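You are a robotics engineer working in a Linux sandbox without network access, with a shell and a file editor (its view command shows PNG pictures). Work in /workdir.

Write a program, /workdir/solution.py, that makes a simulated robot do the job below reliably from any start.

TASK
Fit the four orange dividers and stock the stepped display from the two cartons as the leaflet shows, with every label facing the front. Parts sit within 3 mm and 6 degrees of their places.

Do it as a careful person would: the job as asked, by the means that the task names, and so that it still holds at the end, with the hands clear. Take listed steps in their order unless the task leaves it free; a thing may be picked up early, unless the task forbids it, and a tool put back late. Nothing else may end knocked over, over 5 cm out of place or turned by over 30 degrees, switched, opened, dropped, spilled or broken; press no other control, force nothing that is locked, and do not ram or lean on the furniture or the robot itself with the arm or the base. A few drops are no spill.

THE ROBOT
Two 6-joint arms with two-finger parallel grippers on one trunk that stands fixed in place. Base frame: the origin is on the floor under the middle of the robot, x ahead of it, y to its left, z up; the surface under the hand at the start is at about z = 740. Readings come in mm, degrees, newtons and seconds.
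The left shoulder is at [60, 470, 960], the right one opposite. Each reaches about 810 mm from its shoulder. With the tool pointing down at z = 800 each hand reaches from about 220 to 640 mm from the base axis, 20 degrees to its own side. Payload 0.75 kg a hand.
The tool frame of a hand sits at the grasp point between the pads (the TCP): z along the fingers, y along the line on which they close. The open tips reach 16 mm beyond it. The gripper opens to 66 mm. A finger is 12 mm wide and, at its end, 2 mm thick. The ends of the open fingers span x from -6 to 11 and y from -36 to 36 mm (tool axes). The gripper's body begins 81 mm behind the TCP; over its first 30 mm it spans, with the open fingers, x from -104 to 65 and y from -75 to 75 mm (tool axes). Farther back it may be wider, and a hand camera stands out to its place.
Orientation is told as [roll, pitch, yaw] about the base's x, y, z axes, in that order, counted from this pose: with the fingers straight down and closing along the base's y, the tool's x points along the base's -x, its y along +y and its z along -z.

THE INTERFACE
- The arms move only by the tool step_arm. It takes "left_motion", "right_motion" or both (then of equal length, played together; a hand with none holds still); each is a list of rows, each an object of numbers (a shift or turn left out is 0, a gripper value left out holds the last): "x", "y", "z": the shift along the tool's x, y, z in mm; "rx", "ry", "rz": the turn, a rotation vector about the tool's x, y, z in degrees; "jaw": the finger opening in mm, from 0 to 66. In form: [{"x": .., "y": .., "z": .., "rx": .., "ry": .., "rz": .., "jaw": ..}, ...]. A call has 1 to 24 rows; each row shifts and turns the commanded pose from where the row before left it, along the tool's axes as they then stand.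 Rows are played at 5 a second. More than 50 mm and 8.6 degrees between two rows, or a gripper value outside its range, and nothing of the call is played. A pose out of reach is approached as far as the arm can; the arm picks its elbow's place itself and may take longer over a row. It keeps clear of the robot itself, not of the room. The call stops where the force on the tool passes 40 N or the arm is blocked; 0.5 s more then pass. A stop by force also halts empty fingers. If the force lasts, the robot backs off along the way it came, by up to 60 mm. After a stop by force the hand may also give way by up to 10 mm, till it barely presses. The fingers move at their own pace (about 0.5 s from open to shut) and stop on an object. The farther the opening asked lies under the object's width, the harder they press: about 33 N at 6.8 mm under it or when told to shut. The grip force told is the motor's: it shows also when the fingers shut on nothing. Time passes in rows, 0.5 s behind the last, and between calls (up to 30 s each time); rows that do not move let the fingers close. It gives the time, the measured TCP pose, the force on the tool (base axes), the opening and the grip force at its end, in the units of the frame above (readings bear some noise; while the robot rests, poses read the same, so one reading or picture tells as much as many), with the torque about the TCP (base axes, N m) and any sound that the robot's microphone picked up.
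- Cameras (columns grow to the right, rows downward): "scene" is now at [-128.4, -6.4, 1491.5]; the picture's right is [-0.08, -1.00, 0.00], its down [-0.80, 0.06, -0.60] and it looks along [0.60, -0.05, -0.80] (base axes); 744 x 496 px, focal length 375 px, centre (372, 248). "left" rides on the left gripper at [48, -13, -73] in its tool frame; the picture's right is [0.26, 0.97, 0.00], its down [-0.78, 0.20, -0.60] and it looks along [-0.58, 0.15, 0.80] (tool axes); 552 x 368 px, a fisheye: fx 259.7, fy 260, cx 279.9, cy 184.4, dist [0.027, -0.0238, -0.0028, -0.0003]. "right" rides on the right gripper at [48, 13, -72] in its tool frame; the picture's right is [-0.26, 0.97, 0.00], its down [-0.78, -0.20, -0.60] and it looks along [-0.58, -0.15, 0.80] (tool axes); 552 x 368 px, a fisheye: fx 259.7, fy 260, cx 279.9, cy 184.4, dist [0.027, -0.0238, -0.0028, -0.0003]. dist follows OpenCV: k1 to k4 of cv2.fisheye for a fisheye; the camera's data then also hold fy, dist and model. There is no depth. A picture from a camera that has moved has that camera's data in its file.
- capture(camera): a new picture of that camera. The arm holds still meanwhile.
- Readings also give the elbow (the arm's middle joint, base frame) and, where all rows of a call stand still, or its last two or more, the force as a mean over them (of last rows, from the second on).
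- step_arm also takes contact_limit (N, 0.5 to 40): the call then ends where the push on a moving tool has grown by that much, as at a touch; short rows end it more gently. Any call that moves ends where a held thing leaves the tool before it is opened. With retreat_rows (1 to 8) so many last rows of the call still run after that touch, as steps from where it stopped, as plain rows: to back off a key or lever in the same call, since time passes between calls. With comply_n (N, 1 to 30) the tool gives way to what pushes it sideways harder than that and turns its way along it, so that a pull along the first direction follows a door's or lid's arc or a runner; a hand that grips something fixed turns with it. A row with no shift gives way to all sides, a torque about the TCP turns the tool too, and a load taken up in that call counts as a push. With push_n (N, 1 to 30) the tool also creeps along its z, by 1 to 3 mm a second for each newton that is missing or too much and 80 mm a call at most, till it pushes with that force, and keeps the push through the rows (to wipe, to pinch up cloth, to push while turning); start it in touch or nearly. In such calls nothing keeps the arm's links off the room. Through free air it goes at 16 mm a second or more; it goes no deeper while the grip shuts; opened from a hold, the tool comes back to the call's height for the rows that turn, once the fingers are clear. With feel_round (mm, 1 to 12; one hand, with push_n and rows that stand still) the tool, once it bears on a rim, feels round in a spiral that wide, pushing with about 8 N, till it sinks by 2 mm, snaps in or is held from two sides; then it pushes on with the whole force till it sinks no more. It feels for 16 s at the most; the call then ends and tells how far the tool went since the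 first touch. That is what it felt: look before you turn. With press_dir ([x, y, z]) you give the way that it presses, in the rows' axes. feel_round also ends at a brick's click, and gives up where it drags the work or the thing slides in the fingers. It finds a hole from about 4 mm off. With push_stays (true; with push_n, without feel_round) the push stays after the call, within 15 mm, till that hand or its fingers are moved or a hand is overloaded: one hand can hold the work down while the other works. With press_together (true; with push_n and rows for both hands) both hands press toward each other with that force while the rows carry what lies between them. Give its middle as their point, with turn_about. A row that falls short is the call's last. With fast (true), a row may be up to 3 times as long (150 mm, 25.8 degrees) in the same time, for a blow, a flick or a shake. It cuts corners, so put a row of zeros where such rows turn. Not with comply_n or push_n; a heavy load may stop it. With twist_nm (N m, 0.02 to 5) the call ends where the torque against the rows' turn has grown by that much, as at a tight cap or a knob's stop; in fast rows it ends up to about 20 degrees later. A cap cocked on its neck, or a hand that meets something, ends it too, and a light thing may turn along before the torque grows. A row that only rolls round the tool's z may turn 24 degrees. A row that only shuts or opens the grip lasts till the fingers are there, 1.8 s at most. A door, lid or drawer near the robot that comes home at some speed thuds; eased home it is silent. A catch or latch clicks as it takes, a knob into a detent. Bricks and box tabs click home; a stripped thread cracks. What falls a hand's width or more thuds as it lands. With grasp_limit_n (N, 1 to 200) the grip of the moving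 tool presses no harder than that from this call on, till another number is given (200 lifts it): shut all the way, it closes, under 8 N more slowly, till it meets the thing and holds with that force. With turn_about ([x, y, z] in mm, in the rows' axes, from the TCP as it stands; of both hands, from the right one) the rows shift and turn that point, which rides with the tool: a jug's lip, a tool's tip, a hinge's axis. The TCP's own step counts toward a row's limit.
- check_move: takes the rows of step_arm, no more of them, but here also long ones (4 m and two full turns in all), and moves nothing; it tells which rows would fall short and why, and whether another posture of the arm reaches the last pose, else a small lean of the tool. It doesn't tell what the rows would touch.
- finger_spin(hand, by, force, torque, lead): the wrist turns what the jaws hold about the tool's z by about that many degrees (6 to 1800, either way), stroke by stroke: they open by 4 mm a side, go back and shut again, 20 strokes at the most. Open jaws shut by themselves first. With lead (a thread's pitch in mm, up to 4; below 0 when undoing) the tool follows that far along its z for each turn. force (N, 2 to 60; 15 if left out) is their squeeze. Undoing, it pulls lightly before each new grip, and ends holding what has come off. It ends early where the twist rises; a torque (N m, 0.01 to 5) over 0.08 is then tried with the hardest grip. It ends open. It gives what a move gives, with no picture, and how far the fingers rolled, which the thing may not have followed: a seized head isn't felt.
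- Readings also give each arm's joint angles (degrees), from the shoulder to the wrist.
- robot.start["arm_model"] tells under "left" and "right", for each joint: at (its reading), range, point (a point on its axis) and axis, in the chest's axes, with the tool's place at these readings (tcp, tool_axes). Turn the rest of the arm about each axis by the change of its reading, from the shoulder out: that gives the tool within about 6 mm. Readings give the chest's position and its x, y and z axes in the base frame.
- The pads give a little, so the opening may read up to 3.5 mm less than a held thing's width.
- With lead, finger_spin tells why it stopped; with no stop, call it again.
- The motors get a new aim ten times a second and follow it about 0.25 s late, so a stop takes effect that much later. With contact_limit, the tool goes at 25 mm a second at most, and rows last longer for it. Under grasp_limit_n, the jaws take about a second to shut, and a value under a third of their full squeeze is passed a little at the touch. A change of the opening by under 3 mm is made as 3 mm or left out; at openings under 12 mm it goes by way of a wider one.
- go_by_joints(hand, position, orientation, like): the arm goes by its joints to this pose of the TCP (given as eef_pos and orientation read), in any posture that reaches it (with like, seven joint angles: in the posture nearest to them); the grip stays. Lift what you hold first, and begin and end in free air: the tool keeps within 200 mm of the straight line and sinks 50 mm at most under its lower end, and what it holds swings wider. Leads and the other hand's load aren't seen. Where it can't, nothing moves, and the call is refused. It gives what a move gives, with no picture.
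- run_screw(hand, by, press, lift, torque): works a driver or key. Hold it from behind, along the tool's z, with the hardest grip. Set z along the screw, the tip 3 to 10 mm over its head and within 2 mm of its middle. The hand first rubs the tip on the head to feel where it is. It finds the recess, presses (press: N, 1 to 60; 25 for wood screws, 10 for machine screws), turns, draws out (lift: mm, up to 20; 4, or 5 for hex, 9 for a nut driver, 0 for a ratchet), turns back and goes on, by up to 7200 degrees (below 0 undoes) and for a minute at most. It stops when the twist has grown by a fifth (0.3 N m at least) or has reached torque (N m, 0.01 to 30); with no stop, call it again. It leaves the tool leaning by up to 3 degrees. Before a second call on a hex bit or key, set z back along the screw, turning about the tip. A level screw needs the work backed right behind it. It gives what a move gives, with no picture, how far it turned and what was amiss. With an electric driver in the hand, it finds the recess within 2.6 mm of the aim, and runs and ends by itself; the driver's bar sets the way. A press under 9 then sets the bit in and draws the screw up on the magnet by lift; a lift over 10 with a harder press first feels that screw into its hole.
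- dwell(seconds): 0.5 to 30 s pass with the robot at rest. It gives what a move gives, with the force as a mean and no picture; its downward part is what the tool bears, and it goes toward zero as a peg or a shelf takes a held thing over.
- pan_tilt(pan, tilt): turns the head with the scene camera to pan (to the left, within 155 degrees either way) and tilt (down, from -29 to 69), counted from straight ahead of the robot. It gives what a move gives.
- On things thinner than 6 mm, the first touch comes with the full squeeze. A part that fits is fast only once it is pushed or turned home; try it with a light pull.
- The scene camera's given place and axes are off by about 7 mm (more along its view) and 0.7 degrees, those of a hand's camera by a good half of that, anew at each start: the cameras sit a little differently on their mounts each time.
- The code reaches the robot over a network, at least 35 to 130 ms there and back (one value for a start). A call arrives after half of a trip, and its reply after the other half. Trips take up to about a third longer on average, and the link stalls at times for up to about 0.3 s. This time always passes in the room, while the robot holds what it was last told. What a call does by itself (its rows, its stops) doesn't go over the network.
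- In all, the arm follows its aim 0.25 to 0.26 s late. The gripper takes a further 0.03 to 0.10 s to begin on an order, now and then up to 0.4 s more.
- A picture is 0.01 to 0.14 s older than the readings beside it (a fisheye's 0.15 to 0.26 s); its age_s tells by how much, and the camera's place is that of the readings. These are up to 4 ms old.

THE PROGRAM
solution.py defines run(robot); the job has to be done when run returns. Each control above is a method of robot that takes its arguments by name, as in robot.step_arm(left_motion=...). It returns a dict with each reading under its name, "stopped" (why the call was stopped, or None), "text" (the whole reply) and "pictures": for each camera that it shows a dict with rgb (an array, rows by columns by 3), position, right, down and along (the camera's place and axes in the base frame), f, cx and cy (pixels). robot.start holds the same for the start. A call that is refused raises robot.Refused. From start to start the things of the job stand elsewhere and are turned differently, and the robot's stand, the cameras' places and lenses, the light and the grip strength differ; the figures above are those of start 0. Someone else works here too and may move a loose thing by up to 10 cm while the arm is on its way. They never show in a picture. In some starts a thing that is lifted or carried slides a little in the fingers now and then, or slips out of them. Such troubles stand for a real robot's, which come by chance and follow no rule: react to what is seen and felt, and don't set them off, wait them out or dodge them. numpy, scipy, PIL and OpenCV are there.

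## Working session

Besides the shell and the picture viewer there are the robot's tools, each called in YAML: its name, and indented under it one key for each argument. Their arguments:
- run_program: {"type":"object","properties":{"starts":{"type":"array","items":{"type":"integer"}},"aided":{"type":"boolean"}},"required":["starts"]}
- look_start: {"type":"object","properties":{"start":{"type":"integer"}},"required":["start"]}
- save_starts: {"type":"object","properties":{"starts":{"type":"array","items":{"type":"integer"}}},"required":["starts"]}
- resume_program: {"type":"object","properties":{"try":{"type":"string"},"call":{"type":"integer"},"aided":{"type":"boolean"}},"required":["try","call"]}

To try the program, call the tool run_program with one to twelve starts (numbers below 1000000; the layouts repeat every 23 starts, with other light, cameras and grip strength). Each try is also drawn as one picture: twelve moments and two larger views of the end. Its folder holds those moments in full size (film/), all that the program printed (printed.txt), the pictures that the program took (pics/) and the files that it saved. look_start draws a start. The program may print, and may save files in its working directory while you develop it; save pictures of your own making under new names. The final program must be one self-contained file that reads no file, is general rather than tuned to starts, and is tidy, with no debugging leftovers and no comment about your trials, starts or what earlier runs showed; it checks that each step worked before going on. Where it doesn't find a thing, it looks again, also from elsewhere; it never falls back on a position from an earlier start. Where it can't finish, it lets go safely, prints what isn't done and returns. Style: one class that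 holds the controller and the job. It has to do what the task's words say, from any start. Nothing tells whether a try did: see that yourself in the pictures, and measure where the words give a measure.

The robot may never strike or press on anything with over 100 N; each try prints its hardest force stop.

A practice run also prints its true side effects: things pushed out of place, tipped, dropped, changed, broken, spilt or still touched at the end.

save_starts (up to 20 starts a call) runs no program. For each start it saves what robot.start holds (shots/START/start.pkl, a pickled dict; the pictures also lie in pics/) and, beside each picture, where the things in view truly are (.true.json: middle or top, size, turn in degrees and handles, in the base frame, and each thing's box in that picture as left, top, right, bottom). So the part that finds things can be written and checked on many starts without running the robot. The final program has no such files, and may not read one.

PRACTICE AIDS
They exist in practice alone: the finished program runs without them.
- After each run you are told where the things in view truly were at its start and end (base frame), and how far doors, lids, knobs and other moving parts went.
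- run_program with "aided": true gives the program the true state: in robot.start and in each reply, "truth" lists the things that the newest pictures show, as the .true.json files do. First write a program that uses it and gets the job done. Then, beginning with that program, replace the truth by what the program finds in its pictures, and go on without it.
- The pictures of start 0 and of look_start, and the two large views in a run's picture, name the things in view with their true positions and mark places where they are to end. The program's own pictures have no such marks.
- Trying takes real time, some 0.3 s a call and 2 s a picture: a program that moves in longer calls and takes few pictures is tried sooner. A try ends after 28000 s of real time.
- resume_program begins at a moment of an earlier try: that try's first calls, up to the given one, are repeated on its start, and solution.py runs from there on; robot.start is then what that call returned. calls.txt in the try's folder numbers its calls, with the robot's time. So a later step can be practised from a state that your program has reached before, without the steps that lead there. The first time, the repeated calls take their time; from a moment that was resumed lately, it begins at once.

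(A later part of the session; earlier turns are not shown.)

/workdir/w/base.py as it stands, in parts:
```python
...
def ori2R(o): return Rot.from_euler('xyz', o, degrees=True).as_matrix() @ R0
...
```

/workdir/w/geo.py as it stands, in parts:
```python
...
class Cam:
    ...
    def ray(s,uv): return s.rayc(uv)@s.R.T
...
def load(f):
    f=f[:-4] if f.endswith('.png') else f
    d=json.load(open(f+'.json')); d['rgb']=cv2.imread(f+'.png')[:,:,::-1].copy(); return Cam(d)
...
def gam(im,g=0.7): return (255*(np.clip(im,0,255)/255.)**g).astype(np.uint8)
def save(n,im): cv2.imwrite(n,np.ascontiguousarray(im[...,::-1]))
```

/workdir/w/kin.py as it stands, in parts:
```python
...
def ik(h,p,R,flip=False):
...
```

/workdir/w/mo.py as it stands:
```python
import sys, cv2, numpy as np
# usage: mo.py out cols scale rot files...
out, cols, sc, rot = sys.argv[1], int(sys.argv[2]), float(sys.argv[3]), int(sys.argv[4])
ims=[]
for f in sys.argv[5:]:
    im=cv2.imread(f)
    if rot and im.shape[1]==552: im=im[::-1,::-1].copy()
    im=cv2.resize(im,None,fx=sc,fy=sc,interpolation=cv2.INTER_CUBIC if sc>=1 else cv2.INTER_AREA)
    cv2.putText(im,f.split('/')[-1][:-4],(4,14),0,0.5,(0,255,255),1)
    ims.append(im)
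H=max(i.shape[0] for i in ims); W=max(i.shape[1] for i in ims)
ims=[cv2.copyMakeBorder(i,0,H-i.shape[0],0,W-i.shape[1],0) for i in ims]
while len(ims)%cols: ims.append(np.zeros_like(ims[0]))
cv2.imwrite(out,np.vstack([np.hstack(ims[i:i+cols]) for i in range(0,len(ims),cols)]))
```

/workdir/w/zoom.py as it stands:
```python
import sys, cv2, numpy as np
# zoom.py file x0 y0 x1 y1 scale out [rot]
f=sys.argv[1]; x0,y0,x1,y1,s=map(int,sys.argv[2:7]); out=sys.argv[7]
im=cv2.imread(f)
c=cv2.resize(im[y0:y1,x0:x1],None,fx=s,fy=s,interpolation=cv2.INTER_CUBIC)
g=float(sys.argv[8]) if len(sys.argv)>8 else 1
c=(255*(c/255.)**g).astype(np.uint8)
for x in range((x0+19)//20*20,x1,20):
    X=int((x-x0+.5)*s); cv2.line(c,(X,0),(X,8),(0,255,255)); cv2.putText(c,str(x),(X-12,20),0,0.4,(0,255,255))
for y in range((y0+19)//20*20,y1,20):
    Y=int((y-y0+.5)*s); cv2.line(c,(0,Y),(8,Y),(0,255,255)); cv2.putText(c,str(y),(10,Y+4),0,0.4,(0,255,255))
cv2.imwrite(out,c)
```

run_program:
  starts: [10]

```text
start 10: the program ran to its end; ended at 234 s after 306 calls; force stops 0; side effects: none; picture: runs/006_start10/film.png
truly, at the start (base frame, mm): shelf divider middle [450.0, 80.0, 772.0], turned -102.0 degrees; shelf divider middle [440.0, 31.0, 772.0], turned -102.0 degrees; shelf divider middle [429.0, -18.0, 772.0], turned -102.0 degrees; shelf divider middle [419.0, -67.0, 772.0], turned -102.0 degrees; baby talc bottle middle [652.0, 420.0, 828.0], turned -80.0 degrees; baby talc bottle middle [613.0, 334.0, 828.0], turned -165.0 degrees; body spray can middle [571.0, -310.0, 808.0], turned -31.0 degrees; body spray can middle [569.0, -400.0, 808.0], turned -136.0 degrees; blue gel bottle middle [484.0, -398.0, 812.0], turned -21.0 degrees; mint toothpaste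 box middle [552.0, 417.0, 761.0], turned -111.0 degrees; mint toothpaste box middle [484.0, 448.0, 761.0], turned -120.0 degrees; cotton swab tub middle [486.0, -308.0, 787.0], turned -156.0 degrees; cotton swab tub middle [399.0, -396.0, 787.0], turned -51.0 degrees; school glue bottle middle [401.0, -306.0, 798.0], turned -146.0 degrees; divider rest middle [435.0, 6.0, 752.0], turned -102.0 degrees; shallow carton middle [485.0, -353.0, 757.0], turned -91.0 degrees
truly, at the end (base frame, mm): shelf divider middle [450.0, 80.0, 772.0], turned -102.0 degrees; shelf divider middle [440.0, 31.0, 772.0], turned -102.0 degrees; shelf divider middle [429.0, -18.0, 772.0], turned -102.0 degrees; shelf divider middle [419.0, -67.0, 772.0], turned -102.0 degrees; baby talc bottle middle [652.0, 420.0, 828.0], turned -80.0 degrees; baby talc bottle middle [613.0, 334.0, 828.0], turned -165.0 degrees; body spray can middle [571.0, -310.0, 808.0], turned -31.0 degrees; body spray can middle [569.0, -400.0, 808.0], turned -136.0 degrees; blue gel bottle middle [484.0, -398.0, 812.0], turned -21.0 degrees; mint toothpaste box middle [552.0, 417.0, 761.0], turned -111.0 degrees; mint toothpaste box middle [484.0, 448.0, 761.0], turned -120.0 degrees; cotton swab tub middle [486.0, -308.0, 787.0], turned -156.0 degrees; cotton swab tub middle [399.0, -396.0, 787.0], turned -51.0 degrees; school glue bottle middle [401.0, -306.0, 798.0], turned -146.0 degrees; divider rest middle [435.0, 6.0, 752.0], turned -102.0 degrees; shallow carton middle [561.0, 413.0, 757.0], turned -115.0 degrees
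 0.11 -0.36 -0.21  0.37] [-0.15 -0.75  0.98 -1.22 -0.73  0.88]
servo 3 5 [ 0.15 -1.49 -4.54] [-0.08  0.3   0.11 -0.23 -0.01  0.29] [-0.12 -0.96  0.9  -0.96 -0.58  0.62]
servo 3 6 [-0.75 -1.39 -4.14] [-0.06  0.21  0.04  0.05  0.44 -0.16] [-0.07 -1.17  0.83 -0.8  -0.57  0.42]
servo 4 0 [  1.83   0.72 -17.08] [-0.12  2.1  -1.29  0.56  0.73 -0.16] [0. 0. 0. 0. 0. 0.]
servo 4 1 [-0.57  0.12 -6.78] [ 0.07  0.65 -0.33 -0.41  0.56  0.6 ] [ 0.08 -1.47  0.91 -0.4  -0.51  0.11]
servo 4 2 [-1.97  1.32 -1.58] [ 0.08 -0.06  0.38  0.9  -0.16 -1.04] [ 0.04 -1.93  1.14 -0.11 -0.9  -0.31]
servo 4 3 [-1.67  0.42 -1.68] [ 0.11 -0.12  0.5   0.05 -0.28 -0.06] [-0.02 -1.89  0.87 -0.74 -0.79  0.42]
servo 4 4 [-1.37 -0.08 -1.18] [ 0.07 -0.16  0.47 -0.09 -0.22  0.11] [-0.09 -1.8   0.52 -0.77 -0.59  0.47]
servo 4 5 [0.43 0.32 3.22] [ 0.   -0.16 -0.25 -0.04  0.2   0.05] [-0.15 -1.69  0.19 -0.71 -0.44  0.38]
servo 4 6 [0.53 0.22 3.72] [-0.01 -0.18 -0.3  -0.03  0.28  0.04] [-0.15 -1.58  0.36 -0.68 -0.58  0.35]
servo 5 0 [-0.58  5.64  5.33] [ 0.29  0.19 -1.31  1.23  0.88 -0.93] [0. 0. 0. 0. 0. 0.]
servo 5 1 [1.42 0.54 0.23] [-0.13  0.29 -0.58  0.91  0.26 -0.62] [-0.2  -0.13  0.92 -0.86 -0.61  0.65]
servo 5 2 [ 1.42 -1.26 -1.67] [-0.11  0.29 -0.37 -0.33  0.39  0.1 ] [-0.11 -0.34  1.33 -1.5  -0.79  1.08]
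servo 5 3 [ 0.52 -1.96 -4.57] [-0.1   0.29  0.17 -0.52 -0.04  0.5 ] [-0.03 -0.54  1.58 -1.27 -1.07  1.01]
servo 5 4 [-0.98 -0.96 -5.57] [ 0.05  0.27  0.36 -0.65 -0.1   0.66] [ 0.04 -0.74  1.46 -0.91 -1.04  0.66]
servo 5 5 [-2.28  1.04 -5.57] [ 0.1   0.29  0.32  0.76 -0.14 -0.75] [ 0.   -0.93  1.21 -0.45 -0.97  0.2 ]
servo 5 6 [-1.58 -0.46 -5.57] [ 0.09  0.25  0.33 -0.34  0.03  0.46] [-0.07 -1.13  0.98 -0.99 -0.87  0.73]
right [ 450 -200  950] err [ 3.4  3.2 -9. ] [-0.3  0.7  0.4] q [34.7, 26.7, 0.0, 75.0, 0.2, 79.2, 34.2] F [6.0, 4.5, -0.8] t 204.4
66 65.9 0.0 205.2
56 56.0 0.1 206.3
46 46.1 0.0 207.3
36 36.0 0.1 208.4
26 26.0 0.1 209.4
16 16.0 0.1 210.6
8 8.0 0.1 211.7
0 0.0 25.7 212.7
20 20.0 0.2 213.8
40 40.0 0.0 214.8
66 65.9 0.0 215.9
right [ 330 -650 1050] err [ 0.1  4.  -6.2] [ 1.3 -0.  -0.1] q [-33.7, -6.4, 0.0, 100.5, 1.1, 86.7, -33.8] F [-3.7, 1.9, -2.3] t 219.4
left [450 200 950] err [-1.2 -0.8  2.4] [-0.7  0.2 -0.1] q [34.6, 24.4, 0.0, 76.4, 0.7, 79.0, 4.3] F [-4.1, 3.7, -1.2] t 222.6
66 65.9 0.0 223.4
56 56.0 0.0 224.4
46 46.1 0.1 225.3
36 36.0 0.0 226.4
26 26.0 0.1 227.7
16 16.0 0.1 228.7
8 8.0 0.0 229.8
0 0.0 25.7 230.8
20 20.0 0.0 231.9
40 40.0 0.0 232.9
66 65.9 0.0 234.0
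```

```bash
cd /workdir; head -52 runs/006_start10/printed.txt | cut -c1-180
```

```text
left [ 330  620 1050] err [-2.4 -0.6 -6.1] [-0.9  0.1  0.1] q [-29.6, -9.5, 0.0, 103.7, 0.7, 86.4, -29.6] F [-3.9, -1.8, -2.0] t 3.6
right [ 500 -200 1000] err [-1.5 -3.4  1.4] [ 0.1  0.7 -0.2] q [32.9, 18.2, 0.0, 78.8, -4.5, 64.1, 14.4] F [-4.5, -2.0, -0.7] t 5.4
[34.81 41.84 66.63  0.39 21.53 -0.48]
right [620. -80. 920.] err [-2.8 -3.1 -1. ] [-0.4  1.  -0.4] q [34.8, 41.4, 0.0, 67.1, 0.2, 22.5, 0.0] F [-5.5, -3.9, 0.3] t 7.2
creep 8.2 [-0.02 -0.3   0.38 -0.13  0.62  0.5 ] [-2.  -1.8 -1. ]
creep 9.3 [-0.01 -0.27  0.32 -0.14  0.66  0.51] [-1.9 -1.7 -0.9]
creep 10.4 [-0.   -0.23  0.24 -0.16  0.69  0.54] [-1.8 -1.5 -0.9]
creep 11.5 [ 0.01 -0.23  0.21 -0.18  0.72  0.56] [-1.8 -1.4 -0.8]
creep 12.5 [ 0.01 -0.23  0.26 -0.18  0.56  0.57] [-1.7 -1.3 -0.8]
creep 13.6 [ 0.   -0.16  0.14 -0.16  0.62  0.54] [-1.4 -1.2 -0.8]
creep 17.2 [ 0.01 -0.12  0.06 -0.19  0.66  0.57] [-1.3 -1.  -0.8]
creep 20.7 [-0.01 -0.07 -0.01  0.13  0.68  0.26] [-1.2 -0.8 -0.9]
creep 24.3 [-0.01 -0.06 -0.    0.13  0.66  0.26] [-1.2 -0.8 -1. ]
creep 27.9 [ 0.   -0.02 -0.03  0.09  0.64  0.31] [-1.2 -0.6 -1.3]
0 [ 0.22  0.56  0.8   1.07  1.42  1.57  2.03  2.04  1.53  1.47  1.11  0.79  0.41  0.18 -0.38 -0.43 -0.84 -0.99 -1.38 -1.58 -1.97 -1.92 -1.53 -1.39 -0.95 -0.73 -0.43 -0.1 ]
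1 [ 0.36  0.48  0.84  1.27  1.47  1.76  1.94  1.96  1.94  1.95  2.    1.96  1.94  1.92  1.68  1.35  1.23  0.9   0.5   0.19 -0.1  -0.26 -0.27 -0.27 -0.29 -0.26 -0.2   0.08]
2 [-0.74 -0.57 -0.52  0.42  0.85  0.83  1.14  1.06  0.79  0.52  0.15 -0.01 -0.48 -0.72 -0.86 -1.19 -1.54 -1.61 -1.73 -2.17 -2.43 -2.48 -2.25 -2.22 -1.63 -1.47 -1.03 -0.88]
3 [ 0.75  1.34  1.27  2.    1.19  1.73  1.79  1.85  2.33  2.08  1.61  1.86  1.05  1.07  0.12  0.95  0.42  0.41  0.01 -0.74 -0.74 -0.71 -0.74 -0.75 -0.57 -0.02 -0.23 -0.25]
4 [ 1.19  1.21  1.68  1.68  1.66  2.3   2.28  2.22  2.29  2.31  1.79  1.61  1.63  1.27  0.76  0.06  0.09  0.15 -0.34 -0.94 -1.04 -1.53 -1.26 -1.16 -0.9  -0.41  0.08  0.08]
5 [ 0.13  0.46 -0.31  0.75  0.76  1.31  1.31  1.31  1.29  0.51  0.53  0.51  0.24 -0.09 -0.54 -0.88 -1.95 -1.62 -1.94 -2.16 -2.16 -2.18 -2.18 -1.61 -1.61 -0.61 -0.86  0.46]
servo 0 0 [1.55 1.31 4.65] [ 0.05  0.07 -1.14 -0.52  1.16  0.94] [0. 0. 0. 0. 0. 0.]
servo 0 1 [-0.65  1.31 -0.55] [ 0.01  0.09 -0.06  1.26  0.01 -1.19] [-0.05 -0.07  1.14  0.52 -1.16 -0.94]
servo 0 2 [-1.05  1.11 -1.55] [ 0.01  0.11  0.06  1.25 -0.03 -1.18] [-0.06 -0.16  1.2  -0.74 -1.16  0.26]
servo 0 3 [-0.35 -0.79 -2.75] [ 0.04  0.05  0.53 -0.76 -0.7   0.61] [-0.07 -0.27  1.14 -1.98 -1.13  1.44]
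servo 0 4 [-0.35 -0.99 -3.05] [ 0.02  0.08  0.48 -0.75 -0.58  0.59] [-0.11 -0.32  0.61 -1.22 -0.44  0.82]
servo 0 5 [-0.45  0.51  0.15] [ 0.01  0.1  -0.49  0.29  0.9  -0.06] [-0.13 -0.4   0.13 -0.47  0.14  0.24]
servo 0 6 [1.05 1.61 2.35] [ 0.01  0.1  -0.52  0.52  0.13 -0.54] [-0.15 -0.49  0.62 -0.76 -0.76  0.3 ]
servo 1 0 [ -2.53   3.14 -20.74] [ 0.29  1.97 -0.45  0.5   0.36 -0.41] [0. 0. 0. 0. 0. 0.]
servo 1 1 [ 0.87 -0.86  2.66] [-0.12 -0.11 -0.39  0.3   0.59 -0.18] [-0.29 -1.97  0.45 -0.5  -0.36  0.41]
servo 1 2 [ 1.17 -0.86  3.16] [-0.14 -0.15 -0.31  0.27  0.35 -0.16] [-0.17 -1.87  0.84 -0.8  -0.94  0.59]
servo 1 3 [ 0.97 -1.46  1.26] [-0.15 -0.16  0.15 -0.04 -0.19  0.2 ] [-0.03 -1.72  1.14 -1.07 -1.29  0.75]
servo 1 4 [ 0.47 -1.06  0.86] [-0.13 -0.17  0.25  0.24 -0.29 -0.24] [ 0.12 -1.55  0.99 -1.03 -1.1   0.56]
servo 1 5 [-0.03  0.24  1.16] [-0.01 -0.14  0.19  0.18 -0.35 -0.17] [ 0.25 -1.38  0.74 -1.28 -0.81  0.8 ]
servo 1 6 [-2.13  0.54 -0.34] [ 0.21 -0.2   0.33 -0.49  0.1   0.46] [ 0.27 -1.23  0.55 -1.46 -0.46  0.98]
servo 2 0 [-0.53 -0.17 -0.18] [ 0.04 -0.01 -0.11 -0.18  0.42  0.31] [0. 0. 0. 0. 0. 0.]
servo 2 1 [-0.03  0.53  0.02] [ 0.06  0.13 -0.36 -0.16  0.43  0.37] [-0.04  0.01  0.11  0.18 -0.42 -0.31]
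servo 2 2 [0.17 2.93 0.62] [ 0.06  0.28 -0.5   1.07 -0.09 -1.26] [-0.09 -0.13  0.47  0.33 -0.84 -0.69]
servo 2 3 [ 0.17  0.13 -2.58] [ 0.05  0.26 -0.02 -0.41 -0.13  0.61] [-0.16 -0.41  0.96 -0.73 -0.75  0.57]
servo 2 4 [-0.63  0.63 -3.18] [ 0.06  0.25  0.06  0.12 -0.11  0.18] [-0.21 -0.67  0.99 -0.32 -0.62 -0.03]
servo 2 5 [-0.93 -0.67 -4.48] [-0.01  0.24  0.12  0.11  0.24 -0.3 ] [-0.26 -0.91  0.92 -0.44 -0.51 -0.22]
servo 2 6 [-0.63 -0.77 -4.18] [-0.09  0.26  0.02  0.55  0.31 -0.68] [-0.25 -1.16  0.8  -0.55 -0.75  0.08]
servo 3 0 [-1.45  2.41 -0.64] [ 0.18  0.25 -0.56  0.37  0.71  0.04] [0. 0. 0. 0. 0. 0.]
servo 3 1 [-0.05  1.41  0.16] [ 0.08  0.3  -0.77  0.15  0.77 -0.02] [-0.13 -0.17  0.39 -0.26 -0.5  -0.03]
servo 3 2 [ 0.45  1.21 -0.74] [ 0.01  0.25 -0.23  0.42 -0.22 -0.44] [-0.18 -0.38  0.93 -0.36 -1.04 -0.02]
servo 3 3 [-0.55  0.11 -3.94] [-0.06  0.27  0.16  0.8  -0.22 -0.84] [-0.19 -0.56  1.09 -0.66 -0.88  0.29]
servo 3 4 [ 0.35 -0.99 -4.04] [-0.04  0.3   0.11 -0.36 -0.21  0.37] [-0.15 -0.75  0.98 -1.22 -0.73  0.88]
servo 3 5 [ 0.15 -1.49 -4.54] [-0.08  0.3   0.11 -0.23 -0.01  0.29] [-0.12 -0.96  0.9  -0.96 -0.58  0.62]
servo 3 6 [-0.75 -1.39 -4.14] [-0.06  0.21  0.04  0.05  0.44 -0.16] [-0.07 -1.17  0.83 -0.8  -0.57  0.42]
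servo 4 0 [  1.83   0.72 -17.08] [-0.12  2.1  -1.29  0.56  0.73 -0.16] [0. 0. 0. 0. 0. 0.]
servo 4 1 [-0.57  0.12 -6.78] [ 0.07  0.65 -0.33 -0.41  0.56  0.6 ] [ 0.08 -1.47  0.91 -0.4  -0.51  0.11]
servo 4 2 [-1.97  1.32 -1.58] [ 0.08 -0.06  0.38  0.9  -0.16 -1.04] [ 0.04 -1.93  1.14 -0.11 -0.9  -0.31]
servo 4 3 [-1.67  0.42 -1.68] [ 0.11 -0.12  0.5   0.05 -0.28 -0.06] [-0.02 -1.89  0.87 -0.74 -0.79  0.42]
```

```bash
cd /workdir/w; python3 -c "
from kin import *; from base import *
import matplotlib; matplotlib.use('Agg'); import matplotlib.pyplot as plt
np.set_printoptions(suppress=True, precision=2, linewidth=180)
L=pickle.load(open('../runs/006_start10/log.pkl','rb')); h='right'
L=[d for d in L if d['tag'][:5] in('creep','sweep','servo')]
Q=np.array([np.delete(d[h+'_joint angles'],2) for d in L]); C=np.array([ik(h,*d['cmd'][h]) for d in L]); Q2=np.array([ik(h,d[h+'_eef_pos'],ori2R(d[h+'_orientation'])) for d in L])
f,ax=plt.subplots(6,1,figsize=(16,13))
for j in range(6):
    ax[j].plot(C[:,j],'k-'); ax[j].plot(Q[:,j],'r.-'); ax[j].plot(Q2[:,j],'b.',ms=3); ax[j].grid(); ax[j].set_ylim(C[0,j]-3.5,C[0,j]+3.5)
plt.tight_layout(); plt.savefig('a.png',dpi=90)
"

```

```text
Traceback (most recent call last):
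  File "<string>", line 3, in <module>
    import matplotlib; matplotlib.use('Agg'); import matplotlib.pyplot as plt
    ^^^^^^^^^^^^^^^^^
ModuleNotFoundError: No module named 'matplotlib'
```

View /workdir/w/a.png

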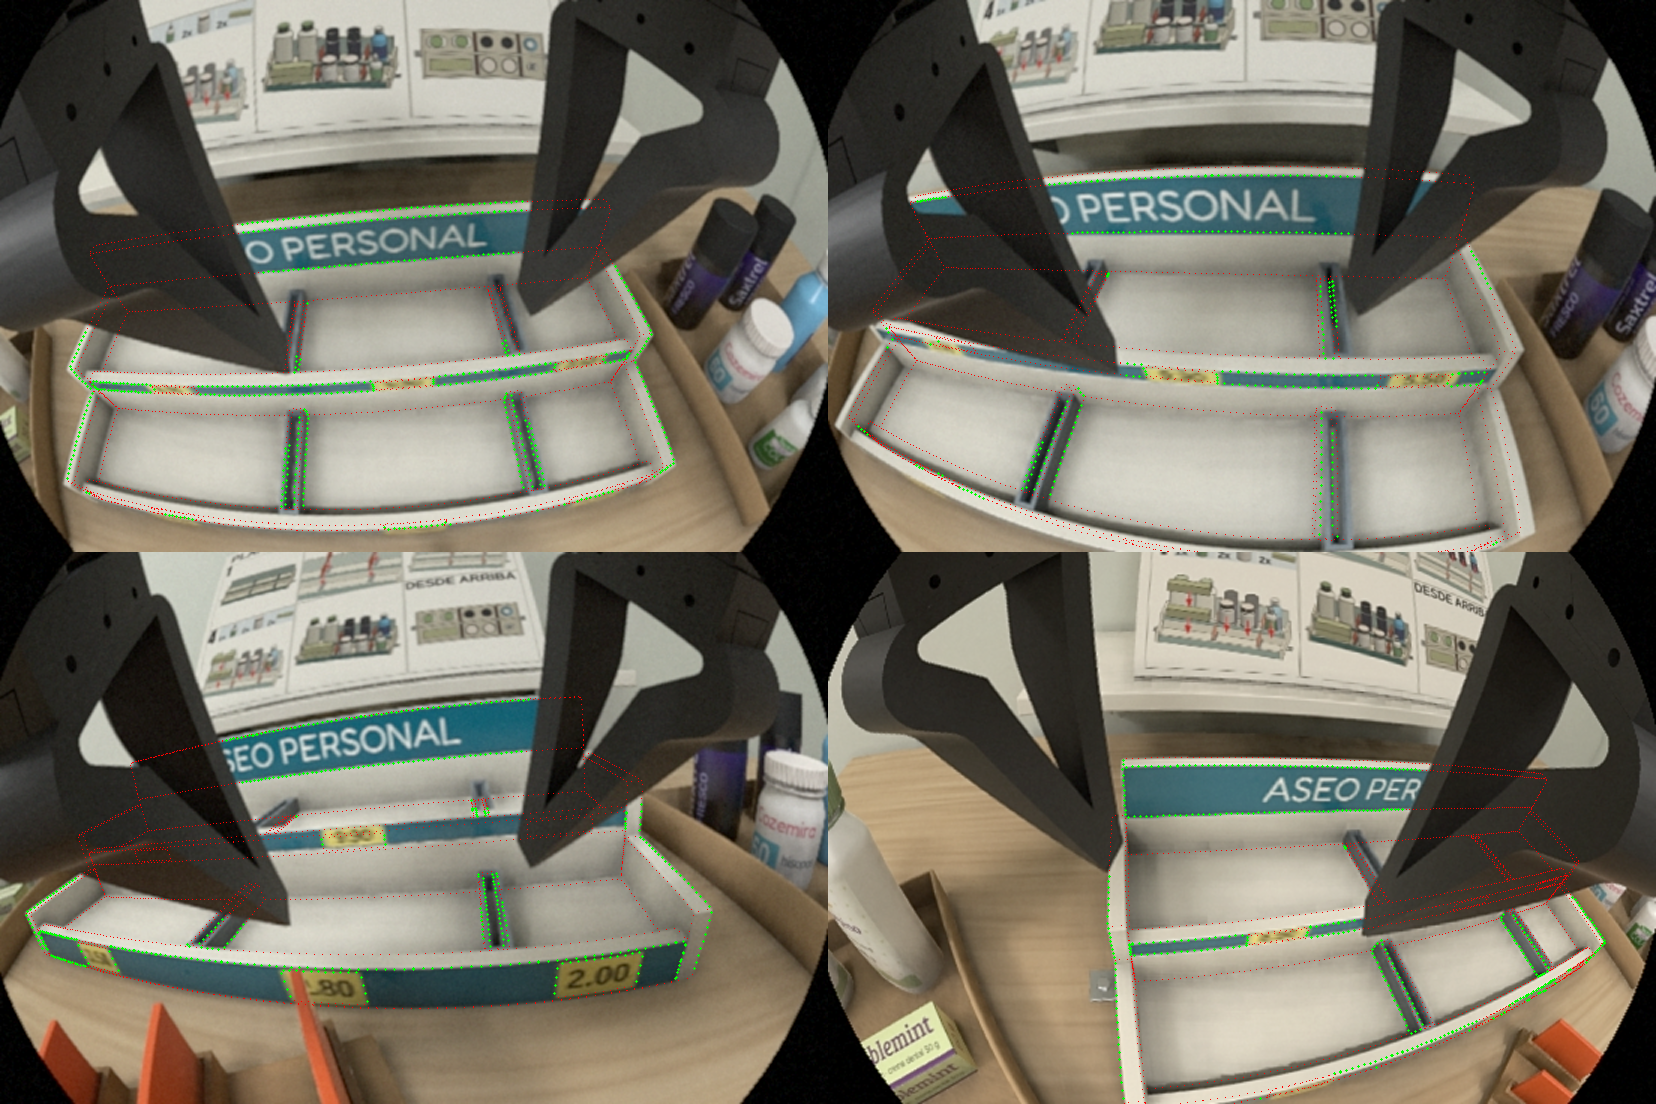

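```bash
cd /workdir/w; cat > plot.py <<'E'
import numpy as np, cv2
def plot(name, panels, W=1400, H=170):
    cols=[(0,0,0),(0,0,255),(255,0,0),(0,150,0),(200,0,200),(0,150,200)]; out=[]
    for title,ser in panels:
        im=np.full((H,W,3),255,np.uint8); lo=min(np.nanmin(s) for s in ser); hi=max(np.nanmax(s) for s in ser)+1e-9
        st=10**np.floor(np.log10((hi-lo)/2)); Y=lambda v:int(H-8-(v-lo)/(hi-lo)*(H-16))
        if (hi-lo)/st>10: st*=2
        for g in np.arange(np.ceil(lo/st)*st,hi,st): cv2.line(im,(40,Y(g)),(W,Y(g)),(225,225,225)); cv2.putText(im,'%.4g'%g,(0,Y(g)+4),0,.35,(0,0,0))
        for s,c in zip(ser,cols):
            P=np.array([(45+i*(W-50)//max(1,len(s)-1),Y(v)) for i,v in enumerate(s) if np.isfinite(v)],np.int32); cv2.polylines(im,[P],False,c,1,cv2.LINE_AA)
            for p in P: cv2.circle(im,tuple(p.tolist()),2,c,-1)
        cv2.putText(im,title,(50,14),0,.5,(0,0,0)); im[-1]=0; out.append(im)
    cv2.imwrite(name,np.vstack(out))
E
python3 -c "
from kin import *; from base import *; from plot import plot
L=pickle.load(open('../runs/006_start10/log.pkl','rb')); h='right'
L=[d for d in L if d['tag'][:5] in('creep','sweep','servo')][:178]
Q=np.array([np.delete(d[h+'_joint angles'],2) for d in L]); C=np.array([ik(h,*d['cmd'][h]) for d in L]); Q2=np.array([ik(h,d[h+'_eef_pos'],ori2R(d[h+'_orientation'])) for d in L])
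plot('p.png',[('q%d'%j,[C[:,j],Q[:,j],Q2[:,j]]) for j in range(6)])
"

```

```text
(no output)
```

View /workdir/w/p.png

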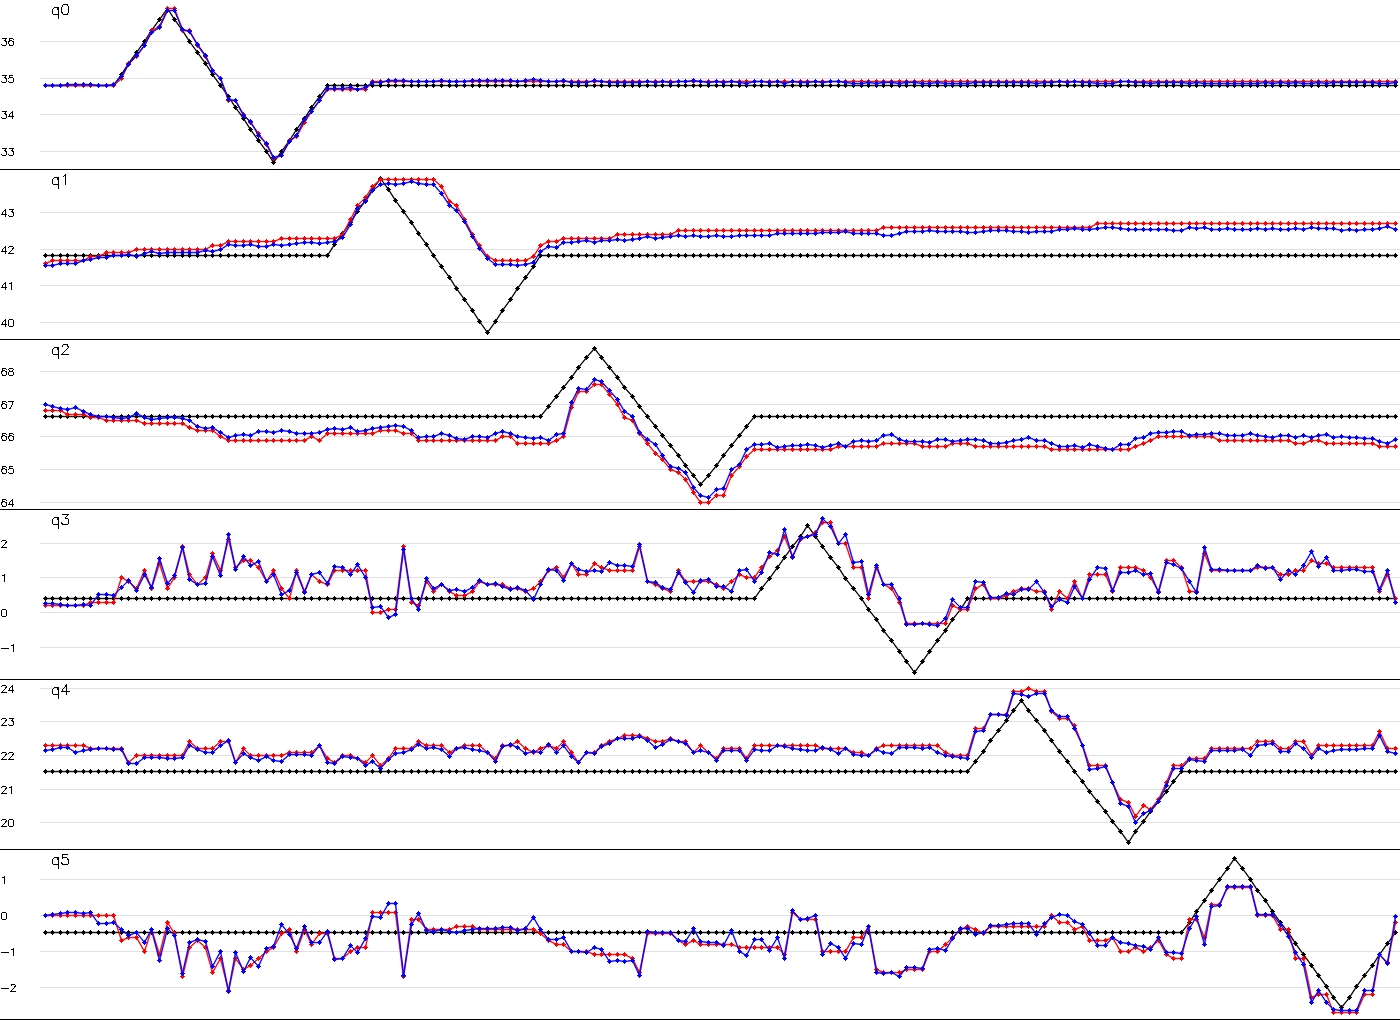

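```bash
cd /workdir
cd runs/006_start10/pics; R=($(ls *_right.png | tail -11)); L=($(ls *_left.png | tail -11)); echo ${R[@]} ${L[@]}; cd /workdir/w; python3 -c "
from geo import *
import sys
ims=[]
for f in sys.argv[1:]:
    im=cv2.resize(gam(load('../runs/006_start10/pics/'+f).rgb*1.3,.45),None,fx=1.5,fy=1.5,interpolation=cv2.INTER_CUBIC)
    for x in range(0,552,50): cv2.putText(im,str(x),(int(x*1.5),12),0,.4,(255,255,0)); cv2.line(im,(int(x*1.5),0),(int(x*1.5),6),(255,255,0))
    for y in range(50,368,50): cv2.putText(im,str(y),(8,int(y*1.5)),0,.4,(255,255,0)); cv2.line(im,(0,int(y*1.5)),(6,int(y*1.5)),(255,255,0))
    ims.append(im)
save('a.png',np.vstack([np.hstack(ims[i:i+2]) for i in (0,2)]))
" ${R[0]} ${R[3]} ${R[7]} ${L[3]}
```

```text
293_right.png 295_right.png 297_right.png 299_right.png 301_right.png 303_right.png 305_right.png 307_right.png 309_right.png 311_right.png 314_right.png 318_left.png 320_left.png 322_left.png 324_left.png 327_left.png 329_left.png 331_left.png 333_left.png 335_left.png 337_left.png 339_left.png
```

View /workdir/w/a.png

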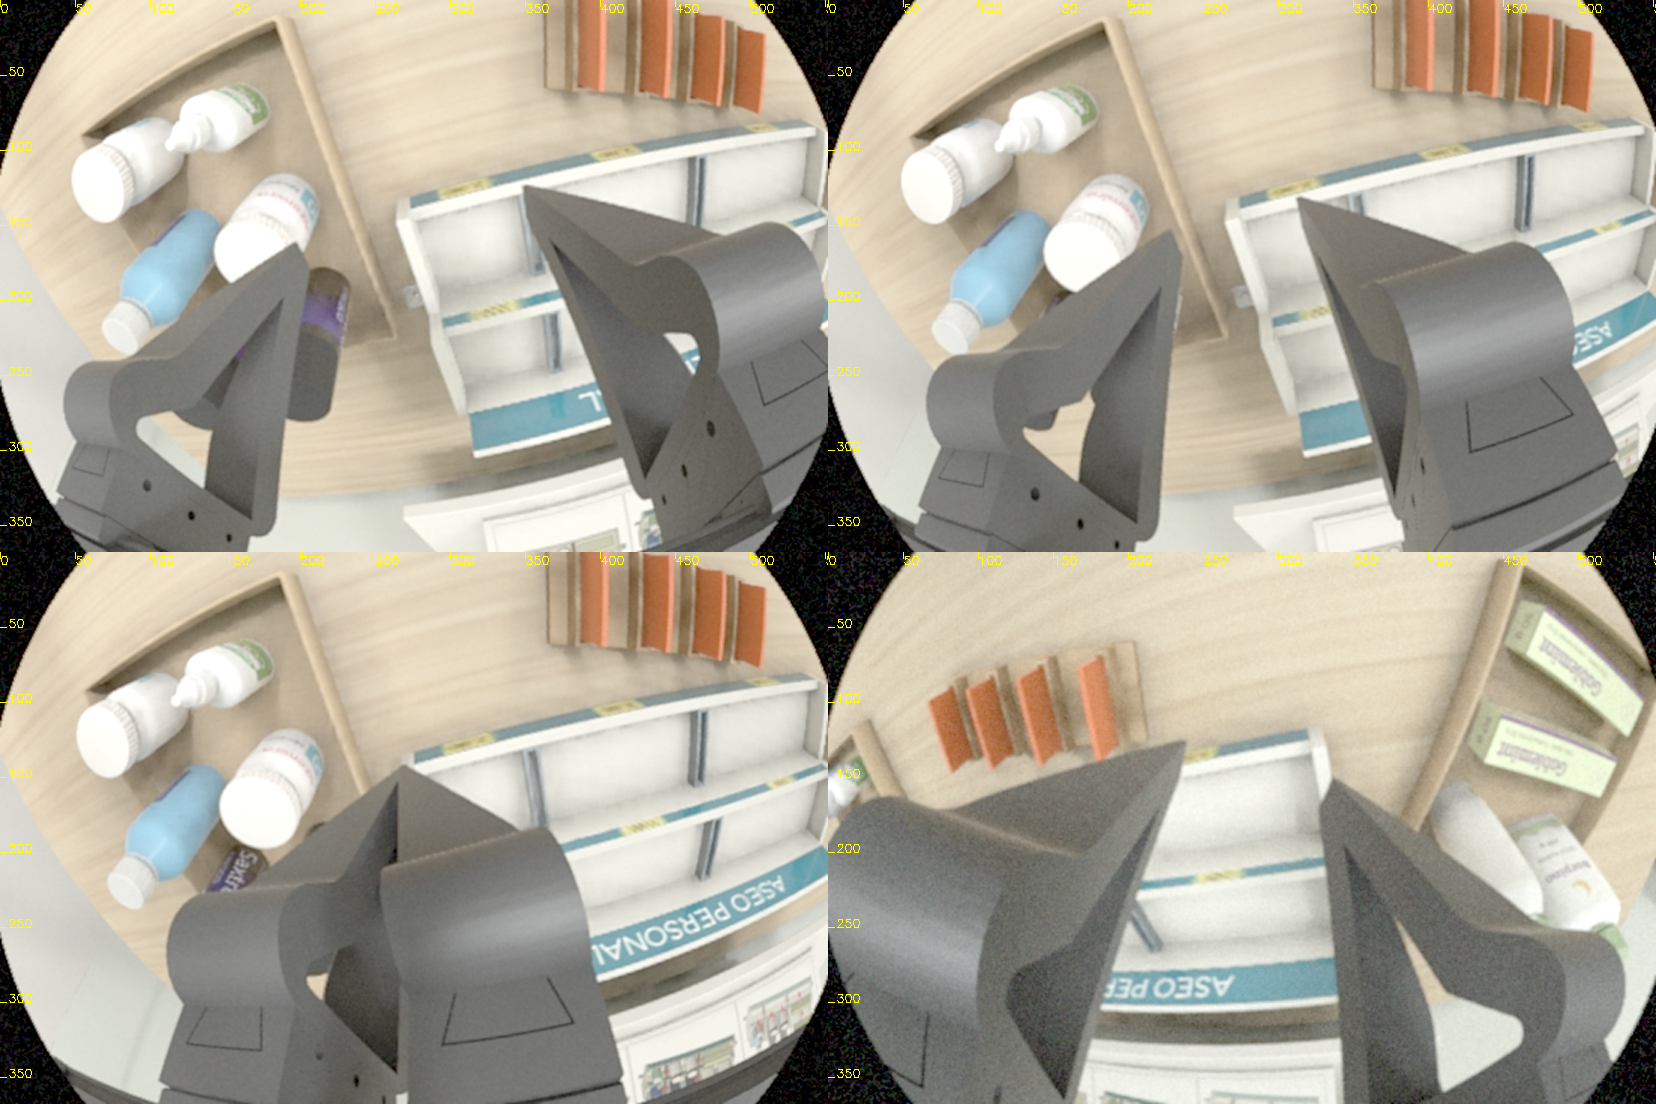

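```bash
cd /workdir/w; cat > fing.py <<'E'
from geo import *
from base import ori2R
from scipy.optimize import least_squares
MOUNT={'right':(np.array([48,13,-71.7]),Rot.from_rotvec([-25.76,-33.46,100.77],degrees=True).as_matrix()),'left':(np.array([48,-13,-71.7]),Rot.from_rotvec([-31.2,-24.02,72.44],degrees=True).as_matrix())}
d='../runs/006_start10/pics/'
jaws=[65.9,56,46,36,26,16,8,0]
F={'right':[293,295,297,299,301,303,305,307],'left':[318,320,322,324,327,329,331,333]}
if __name__=='__main__':
    c=load(d+'293_right'); c.p,c.R=MOUNT['right']
    def tri(obs,sg):
        A=np.zeros((3,3));b=np.zeros(3)
        for jaw,X,Y in obs:
            r=c.ray(np.array([X/1.5-.17,Y/1.5-.17])); o=c.p-[0,sg*jaw/2,0]; M=np.eye(3)-np.outer(r,r); A+=M;b+=M@o
        return np.linalg.solve(A,b)
    print('A tip',tri([(66,295,243),(36,1170-828,230),(0,402,766-552)],-1))
    print('A tip2',tri([(66,308,265),(36,1182-828,258)],-1))
    print('A apex',tri([(66,283,297),(36,1161-828,288)],-1))
    print('A low',tri([(66,250,517),(36,1135-828,520)],-1))
    print('A base',tri([(66,270,533),(36,1153-828,537)],-1))
    print('A hole',tri([(66,147,486),(36,1035-828,494),(0,320,1055-552)],-1))
    print('A kink',tri([(66,175,358),(36,1055-828,350),(0,325,883-552)],-1))
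    print('A bump in',tri([(66,110,410),(36,995-828,405),(0,279,945-552)],-1))
    print('A bump out',tri([(66,64,405),(36,927-828,403),(0,167,950-552)],-1))
    print('B tip',tri([(66,524,186),(36,1298-828,199),(0,402,766-552)],1))
    print('B crook',tri([(66,722,233),(36,1470-828,249),(0,512,836-552)],1))
    print('B mark',tri([(66,764,405),(36,1471-828,450),(0,444,1044-552)],1))
E
python3 fing.py
```

```text
A tip [ 1.37 -4.32 22.9 ]
A tip2 [-7.57 -3.8  22.38]
A apex [-5.39 -6.39  5.89]
A low [-24.39 -12.37 -47.2 ]
A base [-33.28 -12.44 -48.22]
A hole [  6.86 -10.39 -55.18]
A kink [ 11.95 -11.65 -30.67]
A bump in [ 19.5  -10.15 -48.34]
A bump out [ 19.48 -28.86 -47.52]
B tip [ 2.9  -3.79 20.35]
B crook [ 15.89  16.91 -32.19]
B mark [ 14.21   6.4  -57.94]
```

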